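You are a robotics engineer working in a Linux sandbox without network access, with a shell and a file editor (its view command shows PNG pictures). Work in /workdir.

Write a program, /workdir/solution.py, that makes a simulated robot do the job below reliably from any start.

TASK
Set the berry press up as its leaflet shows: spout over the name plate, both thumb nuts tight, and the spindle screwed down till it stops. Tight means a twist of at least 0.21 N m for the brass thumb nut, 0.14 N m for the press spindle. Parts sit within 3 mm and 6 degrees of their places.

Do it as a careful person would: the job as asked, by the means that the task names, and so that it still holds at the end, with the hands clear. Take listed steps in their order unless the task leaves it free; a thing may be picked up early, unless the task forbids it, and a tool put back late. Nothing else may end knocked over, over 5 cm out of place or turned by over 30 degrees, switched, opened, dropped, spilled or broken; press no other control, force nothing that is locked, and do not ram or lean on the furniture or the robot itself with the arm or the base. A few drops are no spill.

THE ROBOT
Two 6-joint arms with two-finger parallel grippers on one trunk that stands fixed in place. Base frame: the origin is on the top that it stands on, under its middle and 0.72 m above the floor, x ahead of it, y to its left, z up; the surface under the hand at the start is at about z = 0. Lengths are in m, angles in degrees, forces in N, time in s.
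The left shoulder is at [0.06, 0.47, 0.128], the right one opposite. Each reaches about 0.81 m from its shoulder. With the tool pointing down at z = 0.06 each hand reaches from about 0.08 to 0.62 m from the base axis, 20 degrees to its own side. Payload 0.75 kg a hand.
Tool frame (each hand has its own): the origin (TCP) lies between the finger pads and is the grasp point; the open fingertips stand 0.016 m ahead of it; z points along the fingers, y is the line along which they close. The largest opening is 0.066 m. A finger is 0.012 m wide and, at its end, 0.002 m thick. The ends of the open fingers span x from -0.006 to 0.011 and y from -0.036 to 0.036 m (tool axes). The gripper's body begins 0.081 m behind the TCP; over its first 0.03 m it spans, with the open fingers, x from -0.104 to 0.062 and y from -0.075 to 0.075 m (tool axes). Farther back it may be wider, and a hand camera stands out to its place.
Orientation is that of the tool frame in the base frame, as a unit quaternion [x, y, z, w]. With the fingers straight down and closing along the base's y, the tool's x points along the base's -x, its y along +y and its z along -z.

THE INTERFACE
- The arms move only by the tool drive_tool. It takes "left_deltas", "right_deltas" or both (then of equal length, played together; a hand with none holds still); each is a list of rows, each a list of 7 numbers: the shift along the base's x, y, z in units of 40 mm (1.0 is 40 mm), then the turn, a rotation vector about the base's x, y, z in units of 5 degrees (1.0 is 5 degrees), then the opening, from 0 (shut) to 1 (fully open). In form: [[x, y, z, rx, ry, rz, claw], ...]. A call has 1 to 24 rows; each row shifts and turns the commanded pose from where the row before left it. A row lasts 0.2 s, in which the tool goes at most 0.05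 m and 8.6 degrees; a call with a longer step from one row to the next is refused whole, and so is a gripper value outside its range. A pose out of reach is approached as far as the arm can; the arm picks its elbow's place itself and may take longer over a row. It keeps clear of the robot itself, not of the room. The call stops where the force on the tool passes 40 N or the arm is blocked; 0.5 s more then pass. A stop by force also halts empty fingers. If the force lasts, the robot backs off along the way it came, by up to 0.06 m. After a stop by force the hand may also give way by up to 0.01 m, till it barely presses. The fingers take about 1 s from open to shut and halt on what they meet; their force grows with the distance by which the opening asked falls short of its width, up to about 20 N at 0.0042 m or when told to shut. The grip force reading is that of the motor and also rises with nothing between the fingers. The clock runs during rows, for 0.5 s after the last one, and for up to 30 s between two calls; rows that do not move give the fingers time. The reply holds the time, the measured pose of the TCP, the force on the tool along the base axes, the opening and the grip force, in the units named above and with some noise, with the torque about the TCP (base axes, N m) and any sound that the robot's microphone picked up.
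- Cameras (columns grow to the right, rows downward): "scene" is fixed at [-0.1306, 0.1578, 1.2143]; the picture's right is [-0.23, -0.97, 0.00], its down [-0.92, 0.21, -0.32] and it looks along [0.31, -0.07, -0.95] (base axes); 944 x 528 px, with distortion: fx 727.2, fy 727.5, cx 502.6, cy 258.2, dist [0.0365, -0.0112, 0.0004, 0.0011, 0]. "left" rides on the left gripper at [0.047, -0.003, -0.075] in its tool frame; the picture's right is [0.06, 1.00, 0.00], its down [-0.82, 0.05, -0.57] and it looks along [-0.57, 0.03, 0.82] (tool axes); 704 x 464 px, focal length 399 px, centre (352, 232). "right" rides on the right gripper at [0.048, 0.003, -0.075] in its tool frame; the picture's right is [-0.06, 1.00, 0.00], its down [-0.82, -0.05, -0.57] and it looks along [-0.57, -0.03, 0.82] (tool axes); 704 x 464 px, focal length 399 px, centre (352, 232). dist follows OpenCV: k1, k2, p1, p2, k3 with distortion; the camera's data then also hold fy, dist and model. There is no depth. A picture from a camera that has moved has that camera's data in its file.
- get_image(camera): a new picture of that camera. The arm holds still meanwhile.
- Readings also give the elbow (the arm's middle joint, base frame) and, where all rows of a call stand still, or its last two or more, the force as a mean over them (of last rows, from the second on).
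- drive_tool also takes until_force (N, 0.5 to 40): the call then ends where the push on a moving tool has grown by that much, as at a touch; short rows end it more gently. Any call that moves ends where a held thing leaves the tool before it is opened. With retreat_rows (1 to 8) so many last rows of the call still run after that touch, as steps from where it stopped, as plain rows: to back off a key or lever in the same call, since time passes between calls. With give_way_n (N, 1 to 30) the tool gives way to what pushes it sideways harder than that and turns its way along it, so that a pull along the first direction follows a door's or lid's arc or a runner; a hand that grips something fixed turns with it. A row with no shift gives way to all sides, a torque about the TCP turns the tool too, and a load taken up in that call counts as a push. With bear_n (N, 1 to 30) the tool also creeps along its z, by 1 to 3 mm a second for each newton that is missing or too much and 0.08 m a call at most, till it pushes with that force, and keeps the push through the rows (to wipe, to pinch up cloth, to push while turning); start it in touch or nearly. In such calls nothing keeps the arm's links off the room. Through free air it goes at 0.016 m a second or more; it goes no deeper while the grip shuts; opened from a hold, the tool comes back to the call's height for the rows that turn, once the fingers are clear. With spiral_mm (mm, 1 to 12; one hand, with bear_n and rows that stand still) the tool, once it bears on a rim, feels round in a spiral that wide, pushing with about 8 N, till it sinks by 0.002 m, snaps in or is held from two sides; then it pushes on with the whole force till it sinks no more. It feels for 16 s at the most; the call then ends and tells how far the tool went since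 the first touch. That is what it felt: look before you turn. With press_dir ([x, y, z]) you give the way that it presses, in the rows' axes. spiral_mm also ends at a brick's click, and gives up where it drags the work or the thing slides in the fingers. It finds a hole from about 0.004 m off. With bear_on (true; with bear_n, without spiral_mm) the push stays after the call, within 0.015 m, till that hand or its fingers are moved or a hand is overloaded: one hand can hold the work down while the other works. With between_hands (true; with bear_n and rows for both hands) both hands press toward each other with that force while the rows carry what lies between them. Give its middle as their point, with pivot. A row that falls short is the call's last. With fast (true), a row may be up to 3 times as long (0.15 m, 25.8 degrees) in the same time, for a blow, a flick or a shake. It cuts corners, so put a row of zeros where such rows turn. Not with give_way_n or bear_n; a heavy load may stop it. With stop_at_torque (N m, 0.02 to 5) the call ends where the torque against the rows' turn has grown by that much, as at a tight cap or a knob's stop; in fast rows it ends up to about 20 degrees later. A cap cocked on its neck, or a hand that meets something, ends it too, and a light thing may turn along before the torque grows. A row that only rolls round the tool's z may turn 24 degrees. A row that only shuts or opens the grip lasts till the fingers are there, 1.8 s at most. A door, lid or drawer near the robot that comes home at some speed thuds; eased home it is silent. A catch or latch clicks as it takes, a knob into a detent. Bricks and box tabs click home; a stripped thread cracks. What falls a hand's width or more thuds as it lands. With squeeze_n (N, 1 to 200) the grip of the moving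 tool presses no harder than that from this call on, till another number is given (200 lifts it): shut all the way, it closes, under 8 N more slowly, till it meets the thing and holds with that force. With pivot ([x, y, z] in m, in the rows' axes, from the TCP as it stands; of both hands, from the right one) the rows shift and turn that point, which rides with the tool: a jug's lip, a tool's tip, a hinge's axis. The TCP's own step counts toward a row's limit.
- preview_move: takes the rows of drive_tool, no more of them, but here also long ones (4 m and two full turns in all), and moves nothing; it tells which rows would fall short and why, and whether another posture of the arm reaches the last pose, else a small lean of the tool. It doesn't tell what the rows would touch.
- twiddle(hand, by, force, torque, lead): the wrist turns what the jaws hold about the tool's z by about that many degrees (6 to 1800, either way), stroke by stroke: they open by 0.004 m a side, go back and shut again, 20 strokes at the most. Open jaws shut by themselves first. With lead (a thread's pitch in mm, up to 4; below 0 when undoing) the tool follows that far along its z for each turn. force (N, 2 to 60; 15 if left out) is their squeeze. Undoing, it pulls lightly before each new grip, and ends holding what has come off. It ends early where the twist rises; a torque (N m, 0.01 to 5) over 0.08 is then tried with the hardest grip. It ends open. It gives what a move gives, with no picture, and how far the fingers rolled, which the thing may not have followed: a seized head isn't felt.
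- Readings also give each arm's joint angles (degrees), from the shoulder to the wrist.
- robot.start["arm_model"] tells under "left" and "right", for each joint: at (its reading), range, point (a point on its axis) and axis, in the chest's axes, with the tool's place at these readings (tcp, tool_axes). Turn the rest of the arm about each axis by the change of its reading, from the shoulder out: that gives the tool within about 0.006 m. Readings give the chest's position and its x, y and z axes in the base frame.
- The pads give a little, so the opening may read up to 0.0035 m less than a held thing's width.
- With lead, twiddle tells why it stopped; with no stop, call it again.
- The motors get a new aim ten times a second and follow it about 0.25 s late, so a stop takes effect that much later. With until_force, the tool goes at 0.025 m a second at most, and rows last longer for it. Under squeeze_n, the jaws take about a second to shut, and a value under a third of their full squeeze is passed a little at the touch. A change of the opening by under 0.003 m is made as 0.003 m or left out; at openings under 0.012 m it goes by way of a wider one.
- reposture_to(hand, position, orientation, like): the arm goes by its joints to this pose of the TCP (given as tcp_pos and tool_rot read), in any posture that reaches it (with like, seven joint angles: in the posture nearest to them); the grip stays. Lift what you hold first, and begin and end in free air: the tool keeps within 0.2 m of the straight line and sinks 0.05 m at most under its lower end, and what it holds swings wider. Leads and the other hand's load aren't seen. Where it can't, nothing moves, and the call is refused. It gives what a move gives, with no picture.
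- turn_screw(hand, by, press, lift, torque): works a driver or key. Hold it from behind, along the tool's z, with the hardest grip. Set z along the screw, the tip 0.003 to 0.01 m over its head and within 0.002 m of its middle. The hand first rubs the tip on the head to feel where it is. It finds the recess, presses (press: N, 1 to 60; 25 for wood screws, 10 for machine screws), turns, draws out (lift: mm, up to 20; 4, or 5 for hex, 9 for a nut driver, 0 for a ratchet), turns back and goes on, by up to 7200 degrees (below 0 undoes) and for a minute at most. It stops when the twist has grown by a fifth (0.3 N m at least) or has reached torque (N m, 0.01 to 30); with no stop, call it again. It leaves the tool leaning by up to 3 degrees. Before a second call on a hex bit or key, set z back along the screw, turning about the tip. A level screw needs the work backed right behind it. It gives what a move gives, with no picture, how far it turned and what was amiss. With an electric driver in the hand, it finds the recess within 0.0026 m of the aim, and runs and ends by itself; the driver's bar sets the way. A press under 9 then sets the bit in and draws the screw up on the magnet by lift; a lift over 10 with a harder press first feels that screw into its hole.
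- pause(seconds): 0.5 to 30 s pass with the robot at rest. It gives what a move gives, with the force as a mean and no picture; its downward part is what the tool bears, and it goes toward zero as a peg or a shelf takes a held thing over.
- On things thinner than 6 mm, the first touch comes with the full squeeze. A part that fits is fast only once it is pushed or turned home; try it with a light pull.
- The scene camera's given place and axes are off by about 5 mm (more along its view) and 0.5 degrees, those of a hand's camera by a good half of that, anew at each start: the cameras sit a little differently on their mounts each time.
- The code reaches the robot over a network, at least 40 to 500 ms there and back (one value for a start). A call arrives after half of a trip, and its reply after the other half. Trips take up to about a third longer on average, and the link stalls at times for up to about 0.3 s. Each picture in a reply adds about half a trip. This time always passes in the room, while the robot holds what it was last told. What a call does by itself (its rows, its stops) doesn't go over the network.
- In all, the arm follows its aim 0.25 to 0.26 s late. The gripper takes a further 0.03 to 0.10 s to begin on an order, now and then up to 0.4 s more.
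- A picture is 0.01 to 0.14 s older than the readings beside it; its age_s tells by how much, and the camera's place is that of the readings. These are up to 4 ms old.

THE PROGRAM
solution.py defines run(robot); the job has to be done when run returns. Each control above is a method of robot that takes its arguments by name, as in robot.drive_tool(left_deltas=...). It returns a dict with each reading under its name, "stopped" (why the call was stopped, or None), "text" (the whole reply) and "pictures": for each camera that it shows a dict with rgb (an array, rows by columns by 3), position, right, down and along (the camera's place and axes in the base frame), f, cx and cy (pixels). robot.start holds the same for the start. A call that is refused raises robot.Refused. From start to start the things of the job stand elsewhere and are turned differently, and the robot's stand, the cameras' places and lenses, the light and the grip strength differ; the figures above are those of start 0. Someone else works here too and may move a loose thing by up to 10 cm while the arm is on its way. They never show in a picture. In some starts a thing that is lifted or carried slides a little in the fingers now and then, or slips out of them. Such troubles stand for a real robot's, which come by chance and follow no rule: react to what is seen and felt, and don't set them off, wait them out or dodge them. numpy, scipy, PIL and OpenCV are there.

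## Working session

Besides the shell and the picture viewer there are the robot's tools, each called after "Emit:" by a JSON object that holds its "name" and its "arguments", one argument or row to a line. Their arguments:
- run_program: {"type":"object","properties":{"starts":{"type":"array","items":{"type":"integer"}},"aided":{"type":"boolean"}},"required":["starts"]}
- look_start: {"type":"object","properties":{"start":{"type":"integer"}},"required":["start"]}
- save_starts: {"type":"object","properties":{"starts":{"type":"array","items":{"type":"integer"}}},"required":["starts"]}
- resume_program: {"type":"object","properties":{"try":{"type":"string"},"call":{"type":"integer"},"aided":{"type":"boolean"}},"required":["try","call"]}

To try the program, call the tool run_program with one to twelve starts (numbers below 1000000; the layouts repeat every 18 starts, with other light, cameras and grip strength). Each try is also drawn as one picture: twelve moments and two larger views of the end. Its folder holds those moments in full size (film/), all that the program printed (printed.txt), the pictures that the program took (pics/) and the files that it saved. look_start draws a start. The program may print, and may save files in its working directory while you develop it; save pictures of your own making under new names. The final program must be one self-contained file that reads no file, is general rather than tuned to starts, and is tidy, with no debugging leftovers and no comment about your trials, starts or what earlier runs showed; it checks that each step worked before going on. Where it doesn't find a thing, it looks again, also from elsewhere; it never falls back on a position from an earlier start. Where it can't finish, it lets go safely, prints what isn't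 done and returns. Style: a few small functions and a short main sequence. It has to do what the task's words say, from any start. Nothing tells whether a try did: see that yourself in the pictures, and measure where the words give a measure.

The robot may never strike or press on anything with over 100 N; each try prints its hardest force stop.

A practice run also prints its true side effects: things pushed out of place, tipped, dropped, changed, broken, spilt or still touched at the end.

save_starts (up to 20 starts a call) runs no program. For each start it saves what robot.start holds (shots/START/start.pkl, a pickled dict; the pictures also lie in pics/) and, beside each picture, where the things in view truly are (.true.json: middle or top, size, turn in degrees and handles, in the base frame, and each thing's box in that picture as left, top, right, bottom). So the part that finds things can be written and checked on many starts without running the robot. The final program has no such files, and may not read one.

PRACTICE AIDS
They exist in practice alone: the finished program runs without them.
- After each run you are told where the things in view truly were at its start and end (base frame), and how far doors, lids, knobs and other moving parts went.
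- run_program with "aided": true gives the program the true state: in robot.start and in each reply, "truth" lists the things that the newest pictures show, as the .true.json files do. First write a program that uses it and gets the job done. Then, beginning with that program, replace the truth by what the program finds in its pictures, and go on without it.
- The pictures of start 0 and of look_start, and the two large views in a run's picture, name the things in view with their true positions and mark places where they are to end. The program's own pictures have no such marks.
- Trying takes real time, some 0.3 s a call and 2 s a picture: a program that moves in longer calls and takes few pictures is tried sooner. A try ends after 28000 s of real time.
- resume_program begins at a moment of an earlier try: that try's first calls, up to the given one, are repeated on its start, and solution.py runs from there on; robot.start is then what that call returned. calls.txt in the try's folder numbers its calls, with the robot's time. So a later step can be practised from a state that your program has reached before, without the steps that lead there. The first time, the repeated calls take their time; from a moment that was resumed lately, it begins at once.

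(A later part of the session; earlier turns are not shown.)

```bash
cd /workdir && cat src/c_vision.py src/d_parts.py
```

```text
# ---------------------------------------------------------------- pictures

def camera_pose(picture):
    axes = np.c_[picture["right"], picture["down"], picture["along"]]
    return frame(picture["position"], Rotation.from_matrix(axes).as_rotvec())


class View:
    """A picture with its camera's pose. Colours are relative to the table's wood, hidden pixels are NaN."""

    def __init__(self, picture, pose=None):
        self.picture = picture
        self.pose = camera_pose(picture) if pose is None else pose
        self.posts = np.zeros((0, 4))  # upright cylinders that block the view: x, y, radius, top
        rgb = picture["rgb"].astype(np.float32) + 4
        some = rgb[::4, ::4].reshape(-1, 3)
        red, green, blue = some.T
        woody = (red > 90) & (green > 0.68 * red) & (green < 0.97 * red) & (blue < 0.82 * green) & (blue > 0.35 * green)
        self.rgb = rgb / np.median(some[woody] if woody.sum() > 100 else some, axis=0)

    def project(self, points, pose=None):
        pose, picture = self.pose if pose is None else pose, self.picture
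        local = (points - pose[:3, 3]) @ pose[:3, :3]
        flat = local[..., :2] / np.maximum(local[..., 2:], 0.004)
        if picture.get("dist") is not None:
            square = np.minimum((flat ** 2).sum(-1, keepdims=True), 1)
            flat = flat * (1 + picture["dist"][0] * square + picture["dist"][1] * square ** 2)
        return flat * picture["f"] + (picture["cx"] - 0.5, picture["cy"] - 0.5)

    def hide(self, hulls):
        mask = np.zeros(self.rgb.shape[:2], np.uint8)
        for hull in hulls:
            cv2.fillConvexPoly(mask, cv2.convexHull(self.project(hull).round().astype(np.int32)), 1)
        self.rgb = np.where(cv2.dilate(mask, np.ones((5, 5)))[..., None], np.float32("nan"), self.rgb)
        return self

    def screened(self, points):
        """Which points lie behind a post."""
        ray = self.pose[:3, 3] - points
        ray /= norm(ray[:, :2], axis=1, keepdims=True)
        toward = self.posts[:, :2] - points[:, None, :2]
        along = (toward * ray[:, None, :2]).sum(-1)
        half = np.sqrt(np.maximum(self.posts[:, 2] ** 2 - (toward ** 2).sum(-1) + along ** 2, 0))
        height = points[:, 2:] + np.maximum(along - half, 0.012) * ray[:, 2:]
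        return ((half > 0) & (along + half > 0.012) & (height < self.posts[:, 3])).any(1)

    def sample(self, pixels):
        u, v = np.clip(pixels, -9, 9999).astype(np.float32).transpose(2, 0, 1)
        return cv2.remap(self.rgb, u, v, cv2.INTER_LINEAR, borderValue=(np.nan,) * 3)


# An edge is a row of nine: its point, its direction, and the colour weights in which the side to its
# left, as the camera sees it, is higher. Weights of zero stand for any change of colour.
ANY, LIGHT, DARK = (0, 0, 0), (0.35, 0.35, 0.35), (-0.35, -0.35, -0.35)
GREEN, GREY, RED = (-1, 1, 0), (-0.6, 0, 0.6), (1, -1, 0)
WHITE, BROWN = (0, 0, 0.7), (1.5, -1.9, 0)


def line(start, end, count, colour=ANY):
    along = np.subtract(end, start)
    points = start + np.outer((np.arange(count) + 0.5) / count, along)
    return np.c_[points, np.tile([*along / norm(along), *colour], (count, 1))]


def arc(radius, z, count, colour=ANY, middle=0.0, half=np.pi, centre=(0, 0)):
    a = middle + half * ((2 * np.arange(count) + 1) / count - 1)
    return np.c_[centre[0] + radius * np.cos(a), centre[1] + radius * np.sin(a), np.full(count, z),
                 -np.sin(a), np.cos(a), np.tile([0, *colour], (count, 1))]


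def bearing(eye, centre=(0, 0)):
    return np.arctan2(eye[1] - centre[1], eye[0] - centre[0])


def near_arc(radius, z, eye, count, colour=ANY, half=1.2):
    return arc(radius, z, count, colour, bearing(eye), half)


def far_arc(radius, z, eye, count, colour=ANY, half=1.6):
    return arc(radius, z, count, colour, bearing(eye) + np.pi, half)


def flanks(radius, low, high, eye, count, colour=ANY, centre=(0, 0)):
    """The two outlines of an upright cylinder."""
    half = np.arccos(min(radius / norm(eye[:2] - centre), 1))
    right, left = (centre + radius * np.array([np.cos(a), np.sin(a)]) for a in bearing(eye, centre) + np.array([half, -half]))
    return np.r_[line((*right, low), (*right, high), count, colour), line((*left, high), (*left, low), count, colour)]


def prism(outline, low, high, eye, spacing, colour=ANY, inner=False):
    """The outline of an upright prism; with inner, also the top edges of the faces toward the eye."""
    edges = []
    for a, b in zip(outline, np.roll(outline, -1, axis=0)):
        count = int(norm(b - a) / spacing) + 1
        seen = (b[1] - a[1]) * (eye[0] - a[0]) > (b[0] - a[0]) * (eye[1] - a[1])
        edges.append(line((*a, low if seen else high), (*b, low if seen else high), count, colour))
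        if seen and inner:
            edges.append(line((*a, high), (*b, high), count))
    return np.vstack(edges)


def contrast(view, pose, edges, reach):
    """Each edge's pixel and normal, and the strength of its colour step at offsets along that normal."""
    pixels = view.project(carry(pose, edges[:, :3]))
    along = view.project(carry(pose, edges[:, :3] + 1e-4 * edges[:, 3:6])) - pixels
    along /= norm(along, axis=1, keepdims=True) + 1e-12
    normals = np.c_[-along[:, 1], along[:, 0]]
    offsets = np.arange(-reach - 2.5, reach + 2.6, 0.5)
    across = pixels[:, None] + offsets[:, None] * normals[:, None]
    profile = np.mean([view.sample(across + k * along[:, None]) for k in (-1, 0, 1)], axis=0)
    fall = -gaussian_filter1d(profile, 1.6, axis=1, order=1, truncate=3)[:, 5:-5]
    level = 0.4 + 0.6 * gaussian_filter1d(profile.mean(-1), 1.6, axis=1, truncate=3)[:, 5:-5]
    strength = np.where(edges[:, 6:].any(1)[:, None], (fall * edges[:, None, 6:]).sum(-1), 0.5 * norm(fall, axis=-1))
    strength[view.screened(carry(pose, edges[:, :3]))] = np.nan
    return pixels, normals, offsets[5:-5], strength / level


def match(view, pose, edges, reach):
    """The edges found within reach (pixels): their model points, pixels and normals, and how many were in sight."""
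    pixels, normals, offsets, strength = contrast(view, pose, edges, reach)
    in_sight = np.isfinite(strength[:, abs(offsets) < 1.1]).all(1)
    before, here, after = strength[:, :-2], strength[:, 1:-1], strength[:, 2:]
    peaks = np.where((here >= before) & (here > after), np.minimum(here, 0.06 + 0.1 * here), 0)
    best = np.arange(len(edges)), np.argmax(peaks * np.exp(-0.7 * (offsets[1:-1] / reach) ** 2), axis=1)
    found = in_sight & (peaks[best] > 0.008)
    before, here, after = before[best][found], here[best][found], after[best][found]
    shift = offsets[1:-1][best[1]][found] + 0.25 * (after - before) / (2 * here - before - after)
    return edges[found, :3], pixels[found] + shift[:, None] * normals[found], normals[found], in_sight.sum()


def misfit(view, pose, matched, camera=None):
    points, pixels, normals, _ = matched
    return ((view.project(carry(pose, points), camera) - pixels) * normals).sum(1)


# ---------------------------------------------------------------- the kit
# Each part's frame stands at the middle of its foot. The base's x points away from the name plate.

BASE_OUTLINE = np.array([(0.075, -0.109), (0.075, 0.109), (-0.03, 0.109), (-0.075, 0.05), (-0.075, -0.05), (-0.03, -0.109)])
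BASE_TOP, ROD_TOP, ROD_Y, ROD_RADIUS = 0.0215, 0.168, 0.088, 0.0039


def rod_edges(eye):
    return np.vstack([edges for rod in ((0, ROD_Y), (0, -ROD_Y)) for edges in (
        flanks(ROD_RADIUS, ROD_TOP - 0.014, ROD_TOP - 0.003, eye, 6, GREY, rod),
        arc(0.003, ROD_TOP, 4, GREY, bearing(eye, rod) + np.pi, 0.5, rod))])


def base_edges(eye):
    outline = prism(BASE_OUTLINE, 0, BASE_TOP, eye, 0.007, GREEN)
    name_plate = (outline[:, 0] < -0.074) & (outline[:, 2] == 0)
    return np.r_[outline[~name_plate], near_arc(0.0716, 0.028, eye, 16, LIGHT), rod_edges(eye)]


def pan_edges(eye):
    root, mouth = np.array([(-0.074, 0, 0.0177), (-0.096, 0, 0.0177)])
    side = np.cross(mouth - root, eye - root)
    side *= 0.0054 / norm(side)
    spout = np.r_[line(root + side, mouth + side, 12, WHITE), line(mouth - side, root - side, 12, WHITE)]
    lugs = [line(*carry(lug, [(0.054, side * 0.006, 0.0093), (0.0578, side * 0.006, 0.0135)][::-side]), 3, np.multiply(1.5, LIGHT))
            for lug in map(spin, np.arange(30, 360, 60) * DEG) if lug[:2, 0] @ eye[:2] < 0.6 * eye[2] for side in (-1, 1)]
    return np.vstack([arc(0.0669, 0.027, 48, WHITE), near_arc(0.0617, 0.0024, eye, 20, WHITE, 0.9), spout, *lugs])


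def drum_edges(eye):
    edges = [near_arc(0.0525, z, eye, 12, np.multiply(side, GREY), 1.0) for z, side in ((0.0673, -1), (0.0593, 1), (0.0145, -1))]
    for slat in map(spin, np.arange(16) * 22.5 * DEG):
        ahead = slat[:2, 0] @ (eye[:2] - 0.05 * slat[:2, 0]) / norm(eye - (0, 0, 0.05))
        edges.append(line(*carry(slat, [(0.0449, -0.006, 0.075), (0.0449, 0.006, 0.075)]), 2, DARK))
        for side in (-1, 1):
            edges.append(line(*carry(slat, [(0.046, side * 0.0078, 0.075), (0.05, side * 0.0078, 0.075)][::-side]), 1, LIGHT))
            if ahead > 0.4:
                edges.append(line(*carry(slat, [(0.051, side * 0.0078, 0.025), (0.051, side * 0.0078, 0.056)][::side]), 3, LIGHT))
    return np.vstack(edges)


def plate_edges(eye):
    disc = np.r_[far_arc(0.0434, 0.0102, eye, 30, BROWN), near_arc(0.0434, 0, eye, 20), near_arc(0.0434, 0.0102, eye, 16, LIGHT, 1.0)]
    knob = np.r_[near_arc(0.0109, 0.0102, eye, 6, DARK, 1.0), flanks(0.0109, 0.013, 0.03, eye, 5),
                 near_arc(0.009, 0.0342, eye, 16, np.multiply(1.5, LIGHT), 1.6), far_arc(0.009, 0.0342, eye, 6, ANY, 0.9)]
    return np.r_[disc, knob]


def block_edges(eye):
    steel, wood = oblong(0.014, 0.014), oblong(0.021, 0.021)
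    return np.r_[prism(steel, 0.04, 0.04, eye, 0.003, GREY), prism(wood, 0, 0.0392, eye, 0.005, inner=True)]


def column_edges(eye):
    return np.r_[flanks(0.0098, 0.004, 0.108, eye, 18), near_arc(0.0098, 0.0003, eye, 10, ANY, 1.1),
                 arc(0.0044, 0.112, 14 * (eye[2] > 0.14), DARK), far_arc(0.0095, 0.112, eye, 8 * (eye[2] > 0.12), ANY, 1.2)]


def yoke_edges(eye):
    holes = [arc(0.0046, 0.016, 12, DARK, centre=(0, y)) for y in (-ROD_Y, ROD_Y)]
    return np.vstack([prism(oblong(0.015, 0.104), 0, 0.016, eye, 0.007, RED, inner=True), *holes])


def nut_edges(eye):
    face = prism(circle(0.0144, 12, 15 * DEG), 0.015, 0.015, eye, 0.0027, DARK)
    return np.r_[prism(circle(0.015, 12, 15 * DEG), 0.0054, 0.0142, eye, 0.0027), arc(0.0043, 0.015, 16),
                 face[face[:, :2] @ eye[:2] > 0.004 * norm(eye[:2])]]


def spindle_edges(eye):
    steep = eye[2] > 0.1 + norm(eye[:2])
    knob = np.vstack([near_arc(0.0239, 0.0705, eye, 20, DARK, 1.1),
                      far_arc(*((0.0239, 0.0825) if steep else (0.021, 0.0857)), eye, 20, DARK, 1.1),
                      *(arc(0.0239, 0.0825, 7, DARK, bearing(eye) + side, 0.35) for side in (-1.6, 1.6))])
    outward = knob[:, :2] / norm(knob[:, :2], axis=1, keepdims=True)
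    lobe = 8 * np.arctan2(outward[:, 1:], outward[:, :1])
    knob[:, :2] += 0.0015 * np.cos(lobe) * outward
    knob[:, 3:5] -= 0.5 * np.sin(lobe) * outward
    return np.r_[knob, flanks(0.0067, 0.014, 0.056, eye, 0 if steep else 16)]


# A tint gives the ranges of red over green, blue over green, and green, as logarithms relative to the wood.
ALL = (-9, 9)
BASE_GREEN, HOLDER_BLUE = ((-9, -0.35), (-9, 0.48), ALL), ((-9, -0.24), (0.42, 9), (-1.2, 0))
PAPER = ((-0.35, 0), (0.22, 0.7), (-0.4, 9))


PAD = np.array([0.003, 0, 0.005])  # the middle of the fingers' hold, in the tool frame


def pinch(point, lean_deg, yaw=0.0, roll=0.0):
    return frame(point, (0, 0, yaw)) @ frame(turn=(roll, 0, 0)) @ tool((0, 0, 0), 0, lean_deg * DEG) @ frame(-PAD)


def wall_grips(radius, z, slope, angles_deg):
    return [spin(angle * DEG) @ pinch((radius, 0, z), lean, side * np.pi / 2, side * slope)
            for lean in (15, 25, 5, 35) for angle in angles_deg for side in (-1, 1)]


@dataclass(eq=False)
class Part:
    name: str
    edges: Callable
    tint: tuple
    face: np.ndarray  # the outline of the patch that has this tint
    face_z: float
    period: float  # it looks the same when turned by this
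    posts: list  # upright cylinders that cover it: x, y, radius, top
    grips: list  # tool poses in its frame, the preferred ones first
    width: float  # between the fingers
    entry: float  # how far above its seat it meets what guides it
    keyed: bool = False  # whether its turn matters
    roomy: bool = False  # whether its seat leaves it play
    rest: float = 0.0  # the height of its foot as it is laid out
    clear: float = 0.5  # the evidence from which on it counts as seen

    @property
    def yaws(self):
        """The turns among which its own is sought."""
        return [0] if self.period == ROUND else np.arange(0, self.period, min(self.period / 5, 5 * DEG))


ROUND = 15 * DEG
PAN = Part("pan", pan_edges, PAPER, circle(0.063), 0.02, 360 * DEG, [(0, 0, 0.067, 0.027), (-0.085, 0, 0.015, 0.02)],
           wall_grips(0.0642, 0.022, 12 * DEG, [a + b for a in range(-120, 121, 60) for b in (-11, 0, 11)]), 0.004, 0.008, keyed=True, clear=0.65)
DRUM = Part("drum", drum_edges, ((0.7, 9), ALL, (-9, -1.3)), circle(0.04), 0.055, 22.5 * DEG,
            [(x, y, 0.007, 0.075) for x, y in circle(0.048)], wall_grips(0.048, 0.066, 0, [0]), 0.007, 0.026, roomy=True)
PLATE = Part("plate", plate_edges, ((0.15, 0.7), (-0.5, 0.2), (-1.3, -0.1)), circle(0.042), 0.01, ROUND,
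             [(0, 0, 0.044, 0.01), (0, 0, 0.011, 0.036)], [pinch((0, 0, 0.027), lean) for lean in (15, 25, 5, 35)], 0.022, 0.027, roomy=True)
BLOCK = Part("block", block_edges, ((-0.45, -0.03), (0.2, 0.9), ALL), circle(0.012), 0.04, 90 * DEG, [(0, 0, 0.028, 0.04)],
             [pinch((0, 0, 0.028), lean) for lean in (15, 25, 5, 35)], 0.042, 0.027, keyed=True, roomy=True, clear=0.58)
COLUMN = Part("column", column_edges, ((0.05, 0.9), ALL, ALL), circle(0.009), 0.112, ROUND, [(0, 0, 0.01, 0.112)],
              [pinch((0, 0, 0.095), lean) for lean in (25, 35, 45)], 0.02, 0.1465, rest=0.026, clear=0.68)
YOKE = Part("yoke", yoke_edges, ((0.7, 9), ALL, ALL), oblong(0.015, 0.104), 0.016, 180 * DEG,
            [(0, y, 0.02, 0.02) for y in np.linspace(-0.09, 0.09, 7)],
            [pinch((0, 0, 0.014), lean, np.pi / 2) for lean in (10, 20, 30)], 0.03, 0.0345, keyed=True, clear=0.6)
NUT = Part("nut", nut_edges, ((-0.1, 0.7), (-9, -0.3), ALL), circle(0.013), 0.013, 30 * DEG, [(0, 0, 0.015, 0.015)],
           [pinch((-0.003 * np.sin(lean * DEG), 0, 0.014), lean) for lean in (0, 10, 20, 30)], 0.029, 0.008, clear=0.58)
SPINDLE = Part("spindle", spindle_edges, ((-0.45, 0.1), (0.1, 0.9), (-9, -0.5)), circle(0.023), 0.082, 45 * DEG,
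               [(0, 0, 0.026, 0.086)], [pinch((0, 0, 0.076), lean, 22.5 * DEG) for lean in (0, 8, 16, 24)], 0.046, 0.008, rest=0.003)


@dataclass
class Thread:
    part: Part
    grip: np.ndarray  # upright, with the wrist's axis near the part's
    pitch: float
    tight: float  # the twist to be read at the wrist, in N m: what counts as tight and a margin


ROD_THREAD = Thread(NUT, pinch((-0.001, 0, 0.014), 0), 0.00125, 0.21 + 0.04)
YOKE_THREAD = Thread(SPINDLE, pinch((-0.002, 0, 0.075), 0, 22.5 * DEG), 0.006, 0.14 + 0.08)
BASE_POSTS = [(0, 0, 0.076, 0.028), (0.022, 0.058, 0.06, 0.022), (0.022, -0.058, 0.06, 0.022)]
ROD_POSTS = [(0, ROD_Y, 0.005, ROD_TOP), (0, -ROD_Y, 0.005, ROD_TOP)]
HOLDER_POSTS = [(0, y, 0.04, 0.026) for y in np.linspace(-0.08, 0.08, 5)] + [(0, y, 0.005, 0.046) for y in (-0.075, -0.015, 0.015, 0.075)]
```

```bash
cd /workdir && cat src/e_find.py src/f_plan.py
```

```text
# ---------------------------------------------------------------- finding things

CAMERA_SPREAD = [0.001] * 3 + [0.25 * DEG] * 3
CELL = 0.002
GRID = np.stack(np.meshgrid(np.arange(-0.12, 0.66, CELL), np.arange(-0.7, 0.7, CELL), indexing="ij"), -1)


def likeness(views, z, tint):
    """How much each cell of the plane at height z looks like the tint, as the mean over the views that show it."""
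    plane = np.dstack([GRID, np.full(GRID.shape[:2], z)])
    red, green, blue = np.log([view.sample(view.project(plane)) for view in views]).transpose(3, 0, 1, 2)
    alike = 1
    for value, (low, high) in zip((red - green, blue - green, green), tint):
        alike = alike * np.clip(0.5 + np.minimum(value - low, high - value) / 0.12, 0, 1)
    return np.nansum(alike, axis=0) / np.maximum(np.isfinite(alike).sum(0), 1)


def stamp(outline, yaw, half):
    cells = carry(spin(yaw), np.c_[outline, 0 * outline[:, 0]])[:, 1::-1] / CELL + half
    return cv2.fillPoly(np.zeros((2 * half + 1,) * 2, np.float32), [(cells * 16).round().astype(np.int32)], 1, shift=4)


def patches(alike, outline, yaws=(0,), count=1, zone=True):
    """The poses within the zone at which a patch of this outline stands out most, each with its score."""
    scores = []
    for yaw in yaws:
        inside = stamp(outline, yaw, int(norm(outline, axis=1).max() / CELL) + 8)
        border = cv2.dilate(inside, np.ones((11, 11))) - cv2.dilate(inside, np.ones((3, 3)))
        scores.append(cv2.filter2D(np.float32(alike), -1, inside / inside.sum() - border / border.sum()))
    best, turn = np.max(scores, axis=0) * zone, np.argmax(scores, axis=0)
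    found = []
    for _ in range(count):
        cell = np.unravel_index(best.argmax(), best.shape)
        found.append((frame((*GRID[cell], 0), (0, 0, yaws[turn[cell]])), best[cell]))
        best[norm(GRID - GRID[cell], axis=-1) < 0.015 + abs(outline).max()] = -1
    return found


def evidence(edges, views, pose, reach=0.0):
    """How clearly the edges in sight show at this pose, from 0 to 1."""
    seen = [np.full(12, 0.015)]
    for view in views:
        eye = carry(inv(pose), view.pose[:3, 3])
        strength = contrast(view, pose, edges(eye), max(1, round(reach * view.picture["f"] / norm(eye))))[3]
        seen.append(strength[np.isfinite(strength).all(1)].max(1))
    return np.clip(np.concatenate(seen) / 0.035, 0, 1).mean()


def refine(edges, views, pose, about, spread, reach=0.005, base=None):
    """Fits a pose to its edges; spread is how far it may shift and turn in the frame about.

    Given the base's pose, the cameras are corrected too, so that the part is measured against the base.
    """
    def unpack(x):
        cameras = [view.pose @ frame(c[:3], c[3:]) for view, c in zip(views, np.resize(x[6:], (len(views), 6)))]
        at = about @ frame(x[:3], x[3:6]) @ inv(about) @ pose
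        return ([(view, camera, edges, at) for view, camera in zip(views, cameras)]
                + [(view, camera, base_edges, base) for view, camera in zip(behind, cameras)])

    def residuals(x):
        return np.concatenate([misfit(view, at, found, camera) for (view, camera, _, at), found in zip(unpack(x), matches)])

    behind = [copy.copy(view).hide([carry(pose, edges(carry(inv(pose), view.pose[:3, 3]))[:, :3])])
              for view in views if base is not None]
    spread = np.r_[spread, np.tile(CAMERA_SPREAD, len(behind))]
    x = np.zeros(len(spread))
    for share in (1, 0.6, 0.35, 0.2):
        matches = []
        for view, camera, model, at in unpack(x):
            eye = carry(inv(at), camera[:3, 3])
            matches.append(match(view, view.pose @ inv(camera) @ at, model(eye), max(2.5, share * reach * view.picture["f"] / norm(eye))))
        x = solve(residuals, x, spread, noise=0.6 + 2.5 * share, rounds=2)
    for view, camera, _, at in unpack(x)[:len(views)]:
        view.pose = camera
    return at


def locate(edges, views, guesses, spread, about=None):
    """Refines the most promising guesses; gives the best pose and its evidence."""
    guesses = sorted(guesses, key=lambda pose: -evidence(edges, views, pose, 0.002))[:4]
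    poses = [refine(edges, views, pose, pose if about is None else about, np.array(spread)) for pose in guesses]
    return max(((pose, evidence(edges, views, pose)) for pose in poses), key=lambda found: found[1])


def around(pose, reach, step, yaws=(0,)):
    shifts = np.arange(-reach, reach + step / 2, step)
    return [frame((x, y, 0)) @ pose @ spin(yaw) for x in shifts for y in shifts for yaw in yaws]


def standing(part, views, pose, reach=0.004):
    """Fits a part that stands upright about here, turned any way."""
    spread = (0.01, 0.01, 0.0012, 0.002, 0.002, 0.1)
    pose, _ = locate(part.edges, views, around(pose, reach, 0.003), spread)
    return locate(part.edges, views, around(pose, 0, 1, part.yaws), spread)


def search(part, views, zone):
    """The places in the zone where such a part seems to stand, the likeliest first."""
    found = []
    alike = likeness(views, part.rest + part.face_z, part.tint)
    for pose, score in patches(alike, part.face, part.yaws if part is YOKE else (0,), 6, zone):
        if score > 0.35:
            pose = raised(pose, part.rest)
            pose, clear = standing(part, sorted(views, key=lambda view: -evidence(part.edges, [view], pose, 0.004))[:3], pose)
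            found.append((pose, score, clear))
    return sorted(found, key=lambda entry: -0.5 * entry[1] - entry[2])


def rough_base(view, yaws):
    return patches(likeness([view], 0.018, BASE_GREEN), BASE_OUTLINE, yaws)[0]


def fingertip_edges():
    """The outline of the open fingertips in the tool frame."""
    edges = []
    for side in (-1, 1):
        far, near, back = (np.array([x, side * y, TIP]) for x, y in ((-0.0012, 0.033), (0.0087, 0.033), (0.0087, 0.035)))
        for ends in ((far + np.outer((0.015, 0.002), (-0.165, 0, -1))), far + np.outer((0.15, 0.85), near - far),
                     back + np.outer((0.002, 0.015), (0.266, side * 0.2, -1))):
            edges.append(line(*ends[::-side], 6, DARK))
    return np.vstack(edges)


def finger_view(views):
    """The median of a hand's pictures, in which the room is washed out and the dark fingers stay."""
    view = View(dict(views[0].picture, rgb=np.median([v.picture["rgb"] for v in views], axis=0)))
    view.rgb = np.clip(view.rgb.mean(-1, keepdims=True), 0.35, 0.5).repeat(3, axis=-1)
    return view


def calibrate(arms, views, base):
    """Fits the joint offsets and the camera mounts to pictures of the base and the fingertips.

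    Gives the base's pose, or None if the pictures do not agree.
    """
    per_arm = np.r_[np.array([1, 1, 1, 3, 3, 4]) * DEG, [0.003] * 3, [0.3 * DEG] * 3, 0.002, 0.002, 0.003, [0.35 * DEG] * 2]
    spread = np.r_[0.05, 0.05, 0.2, per_arm, per_arm]
    fingers = [finger_view([view for taker, view in views if taker is arm]) for arm in arms]

    def adopt(x):
        for arm, view, own in zip(arms, fingers, x[3:].reshape(2, -1)):
            arm.offsets, arm.mount = own[:6].copy(), frame(own[6:9], own[9:12])
            arm.stand = frame(arm.shoulder + own[12:15], (*own[15:], 0)) @ frame(-arm.shoulder)
            view.pose = arm.lens @ arm.mount
        for arm, view in views:
            view.pose = arm.camera(view.picture)
        return base @ frame((x[0], x[1], 0), (0, 0, x[2]))

    def residuals(x):
        pose = adopt(x)
        return np.concatenate([misfit(view, pose, found) for (_, view), found in zip(views, matches)]
                              + [misfit(view, np.eye(4), found) for view, found in zip(fingers, tips)])

    x = np.zeros(len(spread))
    adopt(x)
    seen_at = [rough_base(view, heading(base) + np.arange(-12, 13, 2) * DEG)[0] for _, view in views]
    for reach in (12, 8, 5, 3, 2.5):
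        matches = [match(view, pose, base_edges(carry(inv(pose), view.pose[:3, 3])), reach)
                   for (_, view), pose in zip(views, seen_at)]
        tips = [match(view, np.eye(4), fingertip_edges(), 2.5 * reach) for view in fingers]
        x = solve(residuals, x, spread, noise=reach / 4, rounds=8 if reach > 8 else 3)
        seen_at = [adopt(x)] * len(views)
    if (abs(residuals(x)) < 1).sum() > 0.5 * sum(found[3] for found in matches + tips):
        return seen_at[0]
    adopt(0 * x)
    return None


# ---------------------------------------------------------------- planning
# Obstacles are posts: upright cylinders given as x, y, radius, top.

TRAVEL = 0.215  # an empty hand at this height passes over the press
CARRY = ROD_TOP + 0.025  # so does a part with its foot at this height
MAST = (0, 0, 0.04, 1.2)


def posts_at(pose, posts):
    posts = np.array(posts, float)
    return np.c_[carry(pose, posts[:, :3] * (1, 1, 0))[:, :2], posts[:, 2], posts[:, 3] + pose[2, 3]]


def leaflet_posts(views):
    """Posts that rise steeply from the border of each large white area."""
    white = cv2.morphologyEx(np.uint8(likeness(views, 0, PAPER) > 0.5), cv2.MORPH_OPEN, np.ones((7, 7)))
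    sheets = np.zeros_like(white)
    for contour in cv2.findContours(white, cv2.RETR_EXTERNAL, cv2.CHAIN_APPROX_SIMPLE)[0]:
        if cv2.contourArea(contour) * CELL ** 2 > 0.025:
            cv2.fillConvexPoly(sheets, cv2.convexHull(contour), 1)
    depth = cv2.distanceTransform(sheets, cv2.DIST_L2, 5)[::8, ::8] * CELL
    near = (depth > 0) & (depth < 0.08)
    return np.c_[GRID[::8, ::8][near], np.full(near.sum(), 0.005), np.minimum(4.5 * depth[near], 0.27)]


def hand_balls(pose, width):
    """Balls that cover a hand at this pose: x, y, z, radius."""
    finger = np.array([(0.003, 0.001, 0.012, 0.005), (0.002, 0.002, 0, 0.007), (0.001, 0.004, -0.016, 0.011),
                       (0, 0.008, -0.036, 0.017), (0, 0.018, -0.062, 0.026)]) + (0, width / 2, 0, 0)
    side = np.r_[finger, [(0, 0.055, -0.098, 0.026)]]
    body = [(0.047, 0, -0.088, 0.03), (-0.05, 0, -0.115, 0.032), (-0.08, 0, -0.115, 0.028),
            (0, 0, -0.11, 0.035), (0, 0, -0.155, 0.04), (0, 0, -0.2, 0.045)]
    balls = np.r_[side, side * (1, -1, 1, 1), body]
    return np.c_[carry(pose, balls[:, :3]), balls[:, 3]]


def hands_apart(pose, other):
    """The gap between an open hand at this pose and the other arm's hand."""
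    a, b = hand_balls(pose, OPENING)[:, None], hand_balls(other.pose, other.width)
    return (norm(a[..., :3] - b[:, :3], axis=-1) - a[..., 3] - b[:, 3]).min()


def gaps(balls, posts):
    """How far each ball is from the nearest post."""
    aside = norm(balls[:, None, :2] - posts[:, :2], axis=-1) - posts[:, 2]
    above = balls[:, 2:3] - posts[:, 3]
    return np.where((aside > 0) & (above > 0), np.hypot(aside, above), np.maximum(aside, above)).min(1) - balls[:, 3]


def strain(arm, pose):
    """Grows steeply as the pose nears the limits of the arm's joints."""
    q = arm.joints(inv(arm.stand) @ pose)
    room = np.minimum(q - arm.offsets - JOINT_LOW, JOINT_HIGH - q + arm.offsets)
    return np.exp(-np.maximum(room, -0.3) / (4 * DEG)).sum() + 1e3 * norm(arm.stand @ arm.forward(q) - pose)


def risk(arm, pose, width, posts):
    """Grows steeply as hand or forearm near a post."""
    q = arm.aim(pose)
    elbow, wrist = carry(frame(arm.shoulder, (0, 0, q[0])) @ frame(turn=(0, q[1], 0)), (0, 0, arm.links[0])), carry(pose, (0, 0, -0.2))
    forearm = np.c_[np.linspace(wrist, elbow, 7)[1:], np.full(6, 0.035)]
    return np.exp(-np.maximum(gaps(np.r_[hand_balls(pose, width), forearm], posts), -0.03) / 0.006).sum()


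def best_turn(arm, part, pose, grip, width, posts):
    """Among the turns that leave the part looking the same, the one best to reach: its cost and the part's pose."""
    options = []
    for yaw in np.arange(0, 2 * np.pi - 1e-6, part.period):
        hand = pose @ spin(yaw) @ grip
        cost = strain(arm, hand) + strain(arm, raised(hand, max(CARRY - pose[2, 3], 0.01)))
        cost += 0.03 * wrap(heading(hand) - arm.azimuth(hand[:3, 3])) ** 2
        options.append((cost + (risk(arm, hand, width, posts) if cost < 20 else 1e3), pose @ spin(yaw)))
    return min(options, key=lambda option: option[0])


def plan(arm, part, pose, seat, posts):
    """The grip that suits both places best, with the part's pose and its seat turned to go with it."""
    options = []
    for rank, grip in enumerate(part.grips):
        (picking, at), (placing, home) = (best_turn(arm, part, p, grip, part.width + 0.016, posts) for p in (pose, seat))
        options.append((picking + placing + 0.6 * rank / len(part.grips), grip, at, home))
    return min(options, key=lambda option: option[0])
```

```bash
cd /workdir && cat src/g_task.py dev/dev.py dev/full.py
```

```text
# ---------------------------------------------------------------- looking about

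UPRIGHT = (0.006, 0.006, 0.002, 0.5 * DEG, 0.5 * DEG, 5 * DEG)  # how far a standing part may be from where it was seen
IN_HAND = (0.004, 0.0015, 0.004, 2.5 * DEG, 6 * DEG, 2.5 * DEG)  # the same for a held part, about the pads
FINE = (0.002, 0.002, 0.002, 2 * DEG, 2 * DEG, 3 * DEG)
STROKE = 270 * DEG
SURVEYS = [(0.15, (-5, 30, 65, 100)), (0.25, (-15, 15, 45, 75))]  # reach of the hand and its swings in degrees


class Bench:
    """The arms, the press base, the parts set on it and the parts still loose."""

    def __init__(self, robot):
        self.robot = robot
        self.left, self.right = self.arms = Arm(robot, "left"), Arm(robot, "right")
        self.left.other, self.right.other = self.right, self.left
        self.loose = {self.left: [PAN, DRUM, PLATE, BLOCK], self.right: [COLUMN, COLUMN, YOKE, NUT, NUT, SPINDLE]}
        self.untightened = [NUT, NUT, SPINDLE]
        self.base, self.placed = None, []

    def screens(self):
        """The posts that stand on the base."""
        return np.vstack([posts_at(self.base, ROD_POSTS)] + [posts_at(pose, part.posts) for part, pose in self.placed])

    def posts(self):
        return np.vstack([MAST, posts_at(self.base, BASE_POSTS), self.screens()])

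    def seat(self, z, y=0.0, over=None):
        """A pose square to the base: on its y axis, or halfway from its middle to that of a part already set."""
        x, y = (0, y) if over is None else carry(inv(self.base), over[:3, 3])[:2] / 2
        return self.base @ frame((x, y, z))


def perch(arm, swing_deg=65, reach=0.15):
    swing = arm.inward * swing_deg * DEG
    return tool((*arm.shoulder[:2] + reach * np.array([np.cos(swing), np.sin(swing)]), 0.33), swing, -5 * DEG)


def travel(arm, goal, floor=TRAVEL):
    """Up to the floor, across and down."""
    if arm.pose[2, 3] < floor - 0.02:
        arm.move(raised(arm.pose, floor - arm.pose[2, 3]))
    if goal[2, 3] < floor - 0.005:
        arm.move(raised(goal, floor - goal[2, 3]))
    arm.move(goal)


def look_from(arm, pose):
    travel(arm, pose)
    return arm.look()


def base_views(arm, base):
    views = [look_from(arm, perch(arm))]
    for yaw, lean, distance in ((45, 20, 0.36), (30, 0, 0.3), (67, 0, 0.26), (150, 0, 0.28), (120, 0, 0.3), (90, 20, 0.36), (75, 35, 0.38)):
        pose = arm.facing(base[:3, 3] + (0, -0.03 * arm.inward, 0.06), arm.inward * yaw * DEG, lean * DEG, distance)
        views.append(look_from(arm, raised(pose, max(0.225 - pose[2, 3], 0))))
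    travel(arm, perch(arm))
    return views


def find_base(bench):
    """Finds the base roughly, with the scene camera or else a hand's, then calibrates both arms on it."""
    for arm in bench.arms:
        arm.restate()
        travel(arm, perch(arm, 0))
    for eye in (None, *bench.arms):
        view = look_from(eye, perch(eye)) if eye else View(bench.robot.get_image(camera="scene")["pictures"]["scene"])
        base, score = rough_base(view, np.arange(-40, 41, 2) * DEG)
        if score > 0.3:
            bench.base = calibrate(bench.arms, [(arm, view) for arm in bench.arms for view in base_views(arm, base)], base)
            if bench.base is not None:
                return
    raise Trouble("the press base was not found")


def survey(bench, arm, reach, swings):
    """The loose parts on this arm's side, each with its pose, and the other obstacles there."""
    swings = sorted(swings, reverse=arm.inward * arm.q[0] > 45 * DEG)
    views = [look_from(arm, perch(arm, swing, reach)) for swing in swings]
    distances = norm(GRID[:, :, None] - [arm.shoulder[:2], bench.base[:2, 3], MAST[:2]], axis=-1)
    table = (distances > (0.11, 0.085, 0.09)).all(-1) & (distances[..., 0] < 0.66) & (abs(GRID[..., 1]) < 0.62)
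    posts, found, zones = [leaflet_posts(views)], [], {}
    if arm is bench.right:
        holder, _ = patches(likeness(views, 0.026, HOLDER_BLUE), oblong(0.035, 0.11), np.arange(0, 180, 4) * DEG, 1, table)[0]
        posts.append(posts_at(holder, HOLDER_POSTS))
        zones[COLUMN] = zones[SPINDLE] = (abs((GRID - holder[:2, 3]) @ holder[:2, :2]) < (0.015, 0.1)).all(-1)
    for part in dict.fromkeys(bench.loose[arm]):
        seen = search(part, views, zones.get(part, table))[:bench.loose[arm].count(part)]
        found += [(part, pose) for pose, _, clear in seen if clear > part.clear]
    return found, np.vstack(posts)


def find_loose(bench, arm, part, attempt):
    """The pose of such a part on the table, seen from close by, and the obstacles round it."""
    found, posts = survey(bench, arm, *SURVEYS[attempt % 2])
    wanted = [pose for kind, pose in found if kind is part]
    if not wanted:
        raise Trouble(f"the {part.name} was not found")
    posts = np.vstack([posts, bench.posts()] + [posts_at(pose, kind.posts) for kind, pose in found if pose is not wanted[0]])
    target = carry(wanted[0], (0, 0, 0.8 * part.face_z))
    eye = arm.facing(target, arm.azimuth(target), 0, 0.2)
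    while eye[2, 3] < TRAVEL and risk(arm, eye, OPENING, posts) > 0.05:
        eye = raised(eye, 0.02)
    pose, clear = standing(part, [look_from(arm, eye)], wanted[0], 0.006)
    if clear < part.clear:
        raise Trouble(f"the {part.name} is no longer where it was seen")
    return pose, posts


def watch(arm, target):
    """Two pictures of a point on the press, taken by this arm from well clear of the other hand."""
    other = arm.other
    for distance in np.arange(0.28, 0.4, 0.02):
        stations = [arm.facing(target, arm.inward * yaw * DEG, 25 * DEG, distance) for yaw in (40, 105)]
        stations = [raised(station, max(TRAVEL - station[2, 3], 0)) for station in stations]
        if min(hands_apart(pose, other) for pose in arm.path(*stations, np.linspace(0, 1, 5))) > 0.045:
            break
    fingers = [carry(other.pose, hull) for hull in finger_hulls(other.width)]
    return [look_from(arm, station).hide(fingers) for station in sorted(stations, key=lambda station: norm(station - arm.pose))]


def gauge(bench, arm, part, guesses, spread, about=None):
    """The pose of a part at the press and its evidence, as both hands' cameras see it against the base."""
    views = watch(arm.other, guesses[0][:3, 3]) + [arm.look()]
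    for view in views:
        view.posts = bench.screens()
    pose, _ = locate(part.edges, views, guesses, spread, about)
    if part.period != ROUND:
        pose, _ = locate(part.edges, views, around(pose, 0, 1, np.arange(-3, 4) * min(part.period / 7, 6 * DEG)), FINE)
    pose = refine(part.edges, views, pose, pose, np.array(FINE), 0.003, bench.base)
    return pose, evidence(part.edges, views, pose)


def measure(bench, arm, part):
    """Finds anew how the part sits in the hand, allowing for a slide between the fingers."""
    pads = arm.pose @ frame(PAD)
    guesses = [pads @ frame((x, 0, z), (0, sag, 0)) @ frame(-PAD) @ arm.held
               for x, z, sag in itertools.product((0, -0.005, 0.005), (0, -0.004, 0.004), np.array([0, -6, 6]) * DEG)]
    pose, _ = gauge(bench, arm, part, guesses, IN_HAND, pads)
    arm.held = inv(arm.pose) @ pose


def inspect(bench, arm, part, pose):
    """The pose of a part that was let go about here, or None if it is not there."""
    guesses = [frame(shift) @ pose for shift in itertools.product((0, -0.003, 0.003), repeat=3)]
    pose, clear = gauge(bench, arm, part, guesses, FINE)
    return pose if clear > part.clear else None


# ---------------------------------------------------------------- handling

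def reach_round(arm, part, pose, grip):
    """Puts the open fingers round a standing part, after a last look at it; gives its pose."""
    travel(arm, raised(pose @ grip, 0.04), max(arm.pose[2, 3], (pose @ grip)[2, 3] + 0.05))
    pose, clear = locate(part.edges, [arm.look()], around(pose, 0.003, 0.003), UPRIGHT)
    if clear < part.clear:
        raise Trouble(f"the {part.name} is not under the hand")
    arm.grip(part.width + 0.018)
    arm.move(raised(pose @ grip, 0.024), 0.002)
    arm.move(pose @ grip, 0.0012)
    return pose


def holds(arm, part):
    return arm.claw == 0 and max(part.width - 0.005, 0.001) < arm.width < part.width + 0.004


def shut(arm, part):
    arm.grip(0)
    if not holds(arm, part):
        raise Trouble(f"the {part.name} is not between the fingers")


def pick(arm, part, pose, seat, posts):
    """Grips a part; gives its seat, turned to suit the grip."""
    _, grip, pose, seat = plan(arm, part, pose, seat, posts)
    pose = reach_round(arm, part, pose, grip)
    held = inv(arm.pose) @ pose
    shut(arm, part)
    arm.held = frame((0, inv(grip)[1, 3] - held[1, 3], 0)) @ held
    return seat


def offset(arm, seat):
    """Where the held part's foot is, seen from a seat."""
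    return carry(inv(seat) @ arm.pose, arm.held[:3, 3])


def hover(arm, seat, height, **options):
    arm.move(raised(seat, height) @ inv(arm.held), **options)


def lift(arm, height):
    """Straight up, in short steps at first."""
    start = arm.pose
    for rise in (0.008, 0.018, 0.03):
        arm.move(raised(start, min(rise, height)), tries=1)
    arm.move(raised(start, height), 0.004)


def bring(arm, part, seat):
    """Lifts the held part over the press's height and carries it above a seat."""
    floor = max(CARRY - seat[2, 3], part.entry + 0.025)
    lift(arm, floor - offset(arm, seat)[2])
    hover(arm, seat, floor)


def lower(arm, part, seat):
    """Down in steps, short ones where it may touch; tells whether the part got to the seat."""
    stalls = 0
    while (height := offset(arm, seat)[2]) > 0.002 and stalls < 4:
        stride = np.clip(0.5 * min(abs(height - part.entry), height + 0.004), 0.004, 0.014)
        hover(arm, seat, max(height - stride, 0) - 0.001 * stalls, tries=1)
        stalls = stalls + 1 if offset(arm, seat)[2] > height - 0.0007 else 0
    arm.relax()
    return height < 0.0035


def steer_home(bench, arm, part, seat):
    bring(arm, part, seat)
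    measure(bench, arm, part)
    if not part.keyed:
        seat = frame(seat[:3, 3], (0, 0, heading(arm.pose @ arm.held)))
    hover(arm, seat, part.entry + 0.03, within=0.003)
    hover(arm, seat, part.entry + 0.02, tries=1)
    measure(bench, arm, part)
    home = lower(arm, part, seat)
    for _ in range(2 if home and part.roomy else 0):
        measure(bench, arm, part)
        if norm(offset(arm, seat)[:2]) < 0.0016:
            break
        hover(arm, seat, 0.004, within=0.0008)
        home = lower(arm, part, seat)
    return home


def set_down(bench, arm, part, seat):
    """Carries the held part to its seat and lowers it home; one that will not go is put back."""
    origin = arm.pose @ arm.held
    for _ in range(4):
        with contextlib.suppress(Trouble):
            if steer_home(bench, arm, part, seat):
                return
        if not holds(arm, part):
            raise Trouble(f"the {part.name} slipped out of the fingers")
    bring(arm, part, origin)
    lower(arm, part, origin)
    raise Trouble(f"the {part.name} does not go home")


def let_go(arm, part):
    arm.grip(max(part.width + 0.018, arm.width))
    arm.held = None
    if arm.pose[2, 3] < 0.26:
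        lift(arm, 0.05)
    arm.grip(OPENING)


def seated(part, pose, seat, within):
    off = inv(seat) @ pose
    turned = part.keyed and abs(wrap(heading(off), part.period)) > 4 * DEG
    return norm(off[:2, 3]) < within and abs(off[2, 3]) < 0.003 and tilt(off) < 5 * DEG and not turned


def fit(bench, arm, part, seat):
    """Brings a loose part to its seat and checks it there; gives its pose."""
    pose = None
    for attempt in range(6):
        try:
            arm.restate()
            pose, posts = find_loose(bench, arm, part, attempt) if pose is None else (pose, bench.posts())
            seat = pick(arm, part, pose, seat, posts)
            set_down(bench, arm, part, seat)
        except Trouble as trouble:
            print(f"Trying again: {trouble}.")
        let_go(arm, part)
        pose = inspect(bench, arm, part, seat) if norm(arm.miss(seat)[:2]) < 0.08 else None
        travel(arm.other, perch(arm.other))
        if pose is not None and seated(part, pose, seat, 0.0018 if part.roomy and attempt < 3 else 0.0026):
            bench.loose[arm].remove(part)
            bench.placed.append((part, pose))
            travel(arm, perch(arm))
            return pose
    raise Trouble(f"the {part.name} could not be set")


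def regrip(arm, part, goal):
    if norm(arm.miss(goal) * (1, 1, 0.8)) > 0.0022:
        arm.move(goal, 0.0015)
        arm.relax()
    shut(arm, part)


def tighten(arm):
    """Turns on in small steps till the part stands firm or the fingers have slid; gives the greatest twist."""
    greatest = 0.0
    for _ in range(20):
        arm.drive([arm.row(turn=arm.command[:3, 2] * 2 * DEG)] + [arm.row()] * 3)
        greatest = max(greatest, arm.reply[arm.side + "_moment"][2])
        if greatest > 0.32:
            break
    return greatest


def turn_home(arm, thread, pose, last_z):
    """Runs a part down its thread stroke by stroke and tightens it; gives the twist."""
    part, grip = thread.part, thread.grip
    turn = arm.azimuth(pose[:3, 3]) + STROKE / 2 - heading(pose @ grip)
    arm.restate()
    pose = reach_round(arm, part, frame(pose[:3, 3], (0, 0, heading(pose) + turn - wrap(turn, part.period))), grip)
    arm.relax()
    shut(arm, part)
    z, snug = pose[2, 3], False
    while not snug and z > last_z - 0.003 - thread.pitch:
        start = arm.q[5]
        snug = arm.roll(STROKE, thread.pitch * STROKE / (2 * np.pi), 12 * DEG, stop_at_torque=0.12)
        z -= thread.pitch * (arm.q[5] - start) / (2 * np.pi)
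        arm.grip(part.width + 0.014)
        arm.roll(start - arm.q[5] - wrap(start - arm.q[5], part.period))
        regrip(arm, part, frame((*pose[:2, 3], max(z, last_z)), (0, 0, heading(arm.pose @ inv(grip)))) @ grip)
    return tighten(arm)


def screw(bench, arm, thread, pose, last_z):
    """Screws a part that rests on its thread down, and checks that it is down and tight."""
    part = thread.part
    for _ in range(4):
        try:
            torque = turn_home(arm, thread, pose, last_z)
        except Trouble as trouble:
            print(f"Trying again: {trouble}.")
            torque = 0.0
        let_go(arm, part)
        guesses = [frame((*pose[:2, 3], z), (0, 0, yaw)) for z in np.arange(last_z, max(pose[2, 3], last_z) + 0.002, 0.002) for yaw in part.yaws]
        pose, clear = gauge(bench, arm, part, guesses, FINE)
        travel(arm.other, perch(arm.other))
        if clear < part.clear:
            raise Trouble(f"the {part.name} has come off its thread")
        if torque >= thread.tight and pose[2, 3] < last_z + 0.003:
            bench.untightened.remove(part)
            return travel(arm, perch(arm))
    raise Trouble(f"the {part.name} does not get tight")


# ---------------------------------------------------------------- the job

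def assemble(bench):
    left, right = bench.arms
    fit(bench, left, PAN, bench.seat(0.022))
    drum = fit(bench, left, DRUM, bench.seat(0.0263))
    plate = fit(bench, left, PLATE, bench.seat(0.0785, over=drum))
    block = fit(bench, left, BLOCK, bench.seat(0.0895, over=plate))
    for y in (ROD_Y, -ROD_Y):
        fit(bench, right, COLUMN, bench.seat(0.022, y))
    yoke = fit(bench, right, YOKE, bench.seat(0.1363))
    for arm, y in ((left, ROD_Y), (right, -ROD_Y)):
        nut = fit(bench, right, NUT, bench.seat(0.16, y))
        screw(bench, arm, ROD_THREAD, nut, yoke[2, 3] + YOKE.face_z)
    spindle = fit(bench, right, SPINDLE, bench.seat(0.1525))
    nearer = min(bench.arms, key=lambda arm: norm(spindle[:3, 3] - arm.shoulder))
    screw(bench, nearer, YOKE_THREAD, spindle, block[2, 3] + BLOCK.face_z)


def run(robot):
    bench = Bench(robot)
    try:
        find_base(bench)
        assemble(bench)
    except (Trouble, robot.Refused) as trouble:
        print(f"Stopped: {trouble}.")
        print("Not set:", ", ".join(part.name for parts in bench.loose.values() for part in parts) or "nothing")
        print("Not tight:", ", ".join(part.name for part in bench.untightened))
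    for arm in bench.arms:
        with contextlib.suppress(Trouble, robot.Refused):
            travel(arm, perch(arm))

# ------------------------------------------------ dev harness
import pickle, sys, time
np.set_printoptions(precision=1, suppress=True, linewidth=200)
LOG = []; CALLS = []
OUT = open('dev.txt', 'w')
class Spy:
    def __init__(self, robot, n=0):
        self.robot, self.start, self.n, self.clock, self.truth = robot, robot.start, n, 0, None
    def __getattr__(self, name):
        f = getattr(self.robot, name)
        if not callable(f) or name == 'Refused': return f
        def call(**kw):
            self.n += 1
            r = f(**kw); self.clock = r.get('clock', self.clock)
            CALLS.append((self.n, name, kw, {k: v for k, v in r.items() if k != 'pictures'}))
            if 'truth' in r: self.truth = r['truth']
            if r.get('stopped'): say('STOP', name, r['stopped'][:110])
            if 'heard' in r['text'] or 'sound' in r['text']: say('SOUND', [l for l in r['text'].splitlines() if 'heard' in l or 'sound' in l])
            return r
        return call
SPY = [None]
_print = print
def say(*a):
    _print(f'[{SPY[0].n} {SPY[0].clock:.0f}s]', *a, file=OUT, flush=True)
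def print(*a):
    say('PRINT', *a); _print(*a)
def mm(pose):
    t = twist(pose); return np.r_[t[:3] * 1e3, t[3:] / DEG]
def spy_on(name, show):
    f = globals()[name]
    def g(*a, **k):
        r = f(*a, **k); show(r, *a, **k); return r
    globals()[name] = g
def keep(tag, part, views, pose, **kw):
    LOG.append(dict(tag=tag, n=SPY[0].n, part=part, pose=pose, views=[(v.picture, v.pose.copy(), np.packbits(np.isnan(v.rgb[..., 0]))) for v in views], **kw))
NAMES = {p.edges: p.name for p in (PAN, DRUM, PLATE, BLOCK, COLUMN, YOKE, NUT, SPINDLE)}
PARTS = {p.name: p for p in (PAN, DRUM, PLATE, BLOCK, COLUMN, YOKE, NUT, SPINDLE)}
def _refine(r, edges, views, pose, about, spread, reach=0.005, base=None):
    if base is not None: keep('gauge', NAMES.get(edges), views, r, base=base, about=about)
spy_on('refine', _refine)
def _locate(r, edges, views, guesses, spread, about=None):
    if spread is UPRIGHT: keep('pre', NAMES[edges], views, r[0]); say('pre-grasp', mm(inv(guesses[len(guesses)//2]) @ r[0]), round(r[1], 2))
spy_on('locate', _locate)
spy_on('calibrate', lambda r, arms, *a: say('calib', None if r is None else mm(r), [a.offsets / DEG for a in arms]))
def _search(r, part, views, zone):
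    if not LOG or LOG[-1]['tag'] != 'survey' or LOG[-1]['n'] != SPY[0].n: keep('survey', part.name, views, np.eye(4), found={})
    LOG[-1]['found'][part.name] = r
spy_on('search', _search)
spy_on('survey', lambda r, *a: say('survey', *[f"{k}:" + ','.join('(%.0f %.0f %.2f %.2f)' % (*q[:2, 3] * 1e3, s, c) for q, s, c in v[:3]) for k, v in LOG[-1]['found'].items()]))
def _standing(r, part, views, pose, reach=0.004):
    if reach == 0.006: keep('close', part.name, views, r[0]); say('close', mm(inv(pose) @ r[0]), round(r[1], 2))
spy_on('standing', _standing)
spy_on('plan', lambda r, arm, part, *a: say('plan', part.name, round(r[0], 2), 'tilt', round(180 - tilt(r[1]) / DEG), 'yaws', round(heading(r[2] @ r[1]) / DEG), round(heading(r[3] @ r[1]) / DEG)))
spy_on('gauge', lambda r, bench, arm, part, guesses, *a: say('gauge', part.name, 'moved', mm(inv(guesses[0]) @ r[0]), 'at', mm(inv(bench.base) @ r[0]), round(r[1], 2)))
def checkpoint(bench, **extra):
    state = dict(base=bench.base, placed=[(p.name, q) for p, q in bench.placed], loose=[[p.name for p in bench.loose[a]] for a in bench.arms],
                 arms=[{k: v for k, v in a.__dict__.items() if k not in ('robot', 'other')} for a in bench.arms], n=SPY[0].n, extra=extra)
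    pickle.dump(state, open(f'state{SPY[0].n}.pkl', 'wb'))
def begin(robot, path=None):
    if path is None:
        SPY[0] = Spy(robot); return Bench(SPY[0]), {}
    state = pickle.load(open(path, 'rb')); SPY[0] = Spy(robot, state['n'])
    bench = Bench.__new__(Bench); bench.robot = SPY[0]; bench.untightened = [NUT, NUT, SPINDLE]
    bench.left, bench.right = bench.arms = Arm.__new__(Arm), Arm.__new__(Arm)
    bench.left.other, bench.right.other = bench.right, bench.left
    for a, d in zip(bench.arms, state['arms']):
        d.pop('play', 0); a.__dict__.update(d); a.robot = SPY[0]
        if 'command' not in d: a.bias = np.zeros(6); a.restate()
    bench.base = state['base']; bench.placed = [(PARTS[n], q) for n, q in state['placed']]
    bench.loose = {a: [PARTS[n] for n in l] for a, l in zip(bench.arms, state['loose'])}
    return bench, state['extra']
def finish():
    def pack(p): return dict(p, rgb=cv2.imencode('.png', p['rgb'])[1]) if p['rgb'].ndim == 3 else p
    for k in range(0, len(LOG), 16):
        pickle.dump([dict(e, views=[(pack(p), a, m) for p, a, m in e['views']]) for e in LOG[k:k + 16]], open(f'log{k // 16:02d}.pkl', 'wb'))
    pickle.dump(CALLS, open('calls.pkl', 'wb'))
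def _lower(arm, part, seat, lower=lower):
    trace = []; step = arm.step
    def traced(*a, **k):
        r = step(*a, **k); trace.append('(%.1f %.1f %.1f)' % tuple(offset(arm, seat) * 1e3)); return r
    arm.step = traced
    try: return lower(arm, part, seat)
    finally:
        del arm.step; say('lower', ' '.join(trace))
lower = _lower
spy_on('pick', lambda r, arm, *a: say('gripped', arm.width))
def truth(name=''):
    return [(t['centre'], t['yaw'], t['tilt']) for t in SPY[0].truth or [] if name in t['name'] and norm(np.subtract(t['centre'][:2], (.24, -.01))) < .15]
spy_on('fit', lambda r, bench, arm, part, *a: (say('PLACED', part.name, mm(inv(bench.base) @ r), truth(part.name)), checkpoint(bench)))
spy_on('tighten', lambda r, arm: say('tighten', r, [c[3][arm.side + '_moment'][2] for c in CALLS[-20:] if len(c[2].get(arm.side + '_deltas', ())) == 4], 'grip', arm.reply[arm.side + '_gripper_force']))
spy_on('regrip', lambda r, arm, part, goal: OUT.write('  regrip %s %.1f' % (arm.miss(goal) * 1e3, arm.width * 1e3)))
spy_on('screw', lambda r, bench, arm, thread, *a: (say('SCREWED', truth(thread.part.name)), checkpoint(bench)))
spy_on('find_base', lambda r, bench: checkpoint(bench))
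_run = run
def run(robot):
    SPY[0] = Spy(robot)
    try: _run(SPY[0]); say('END')
    finally: finish()
```

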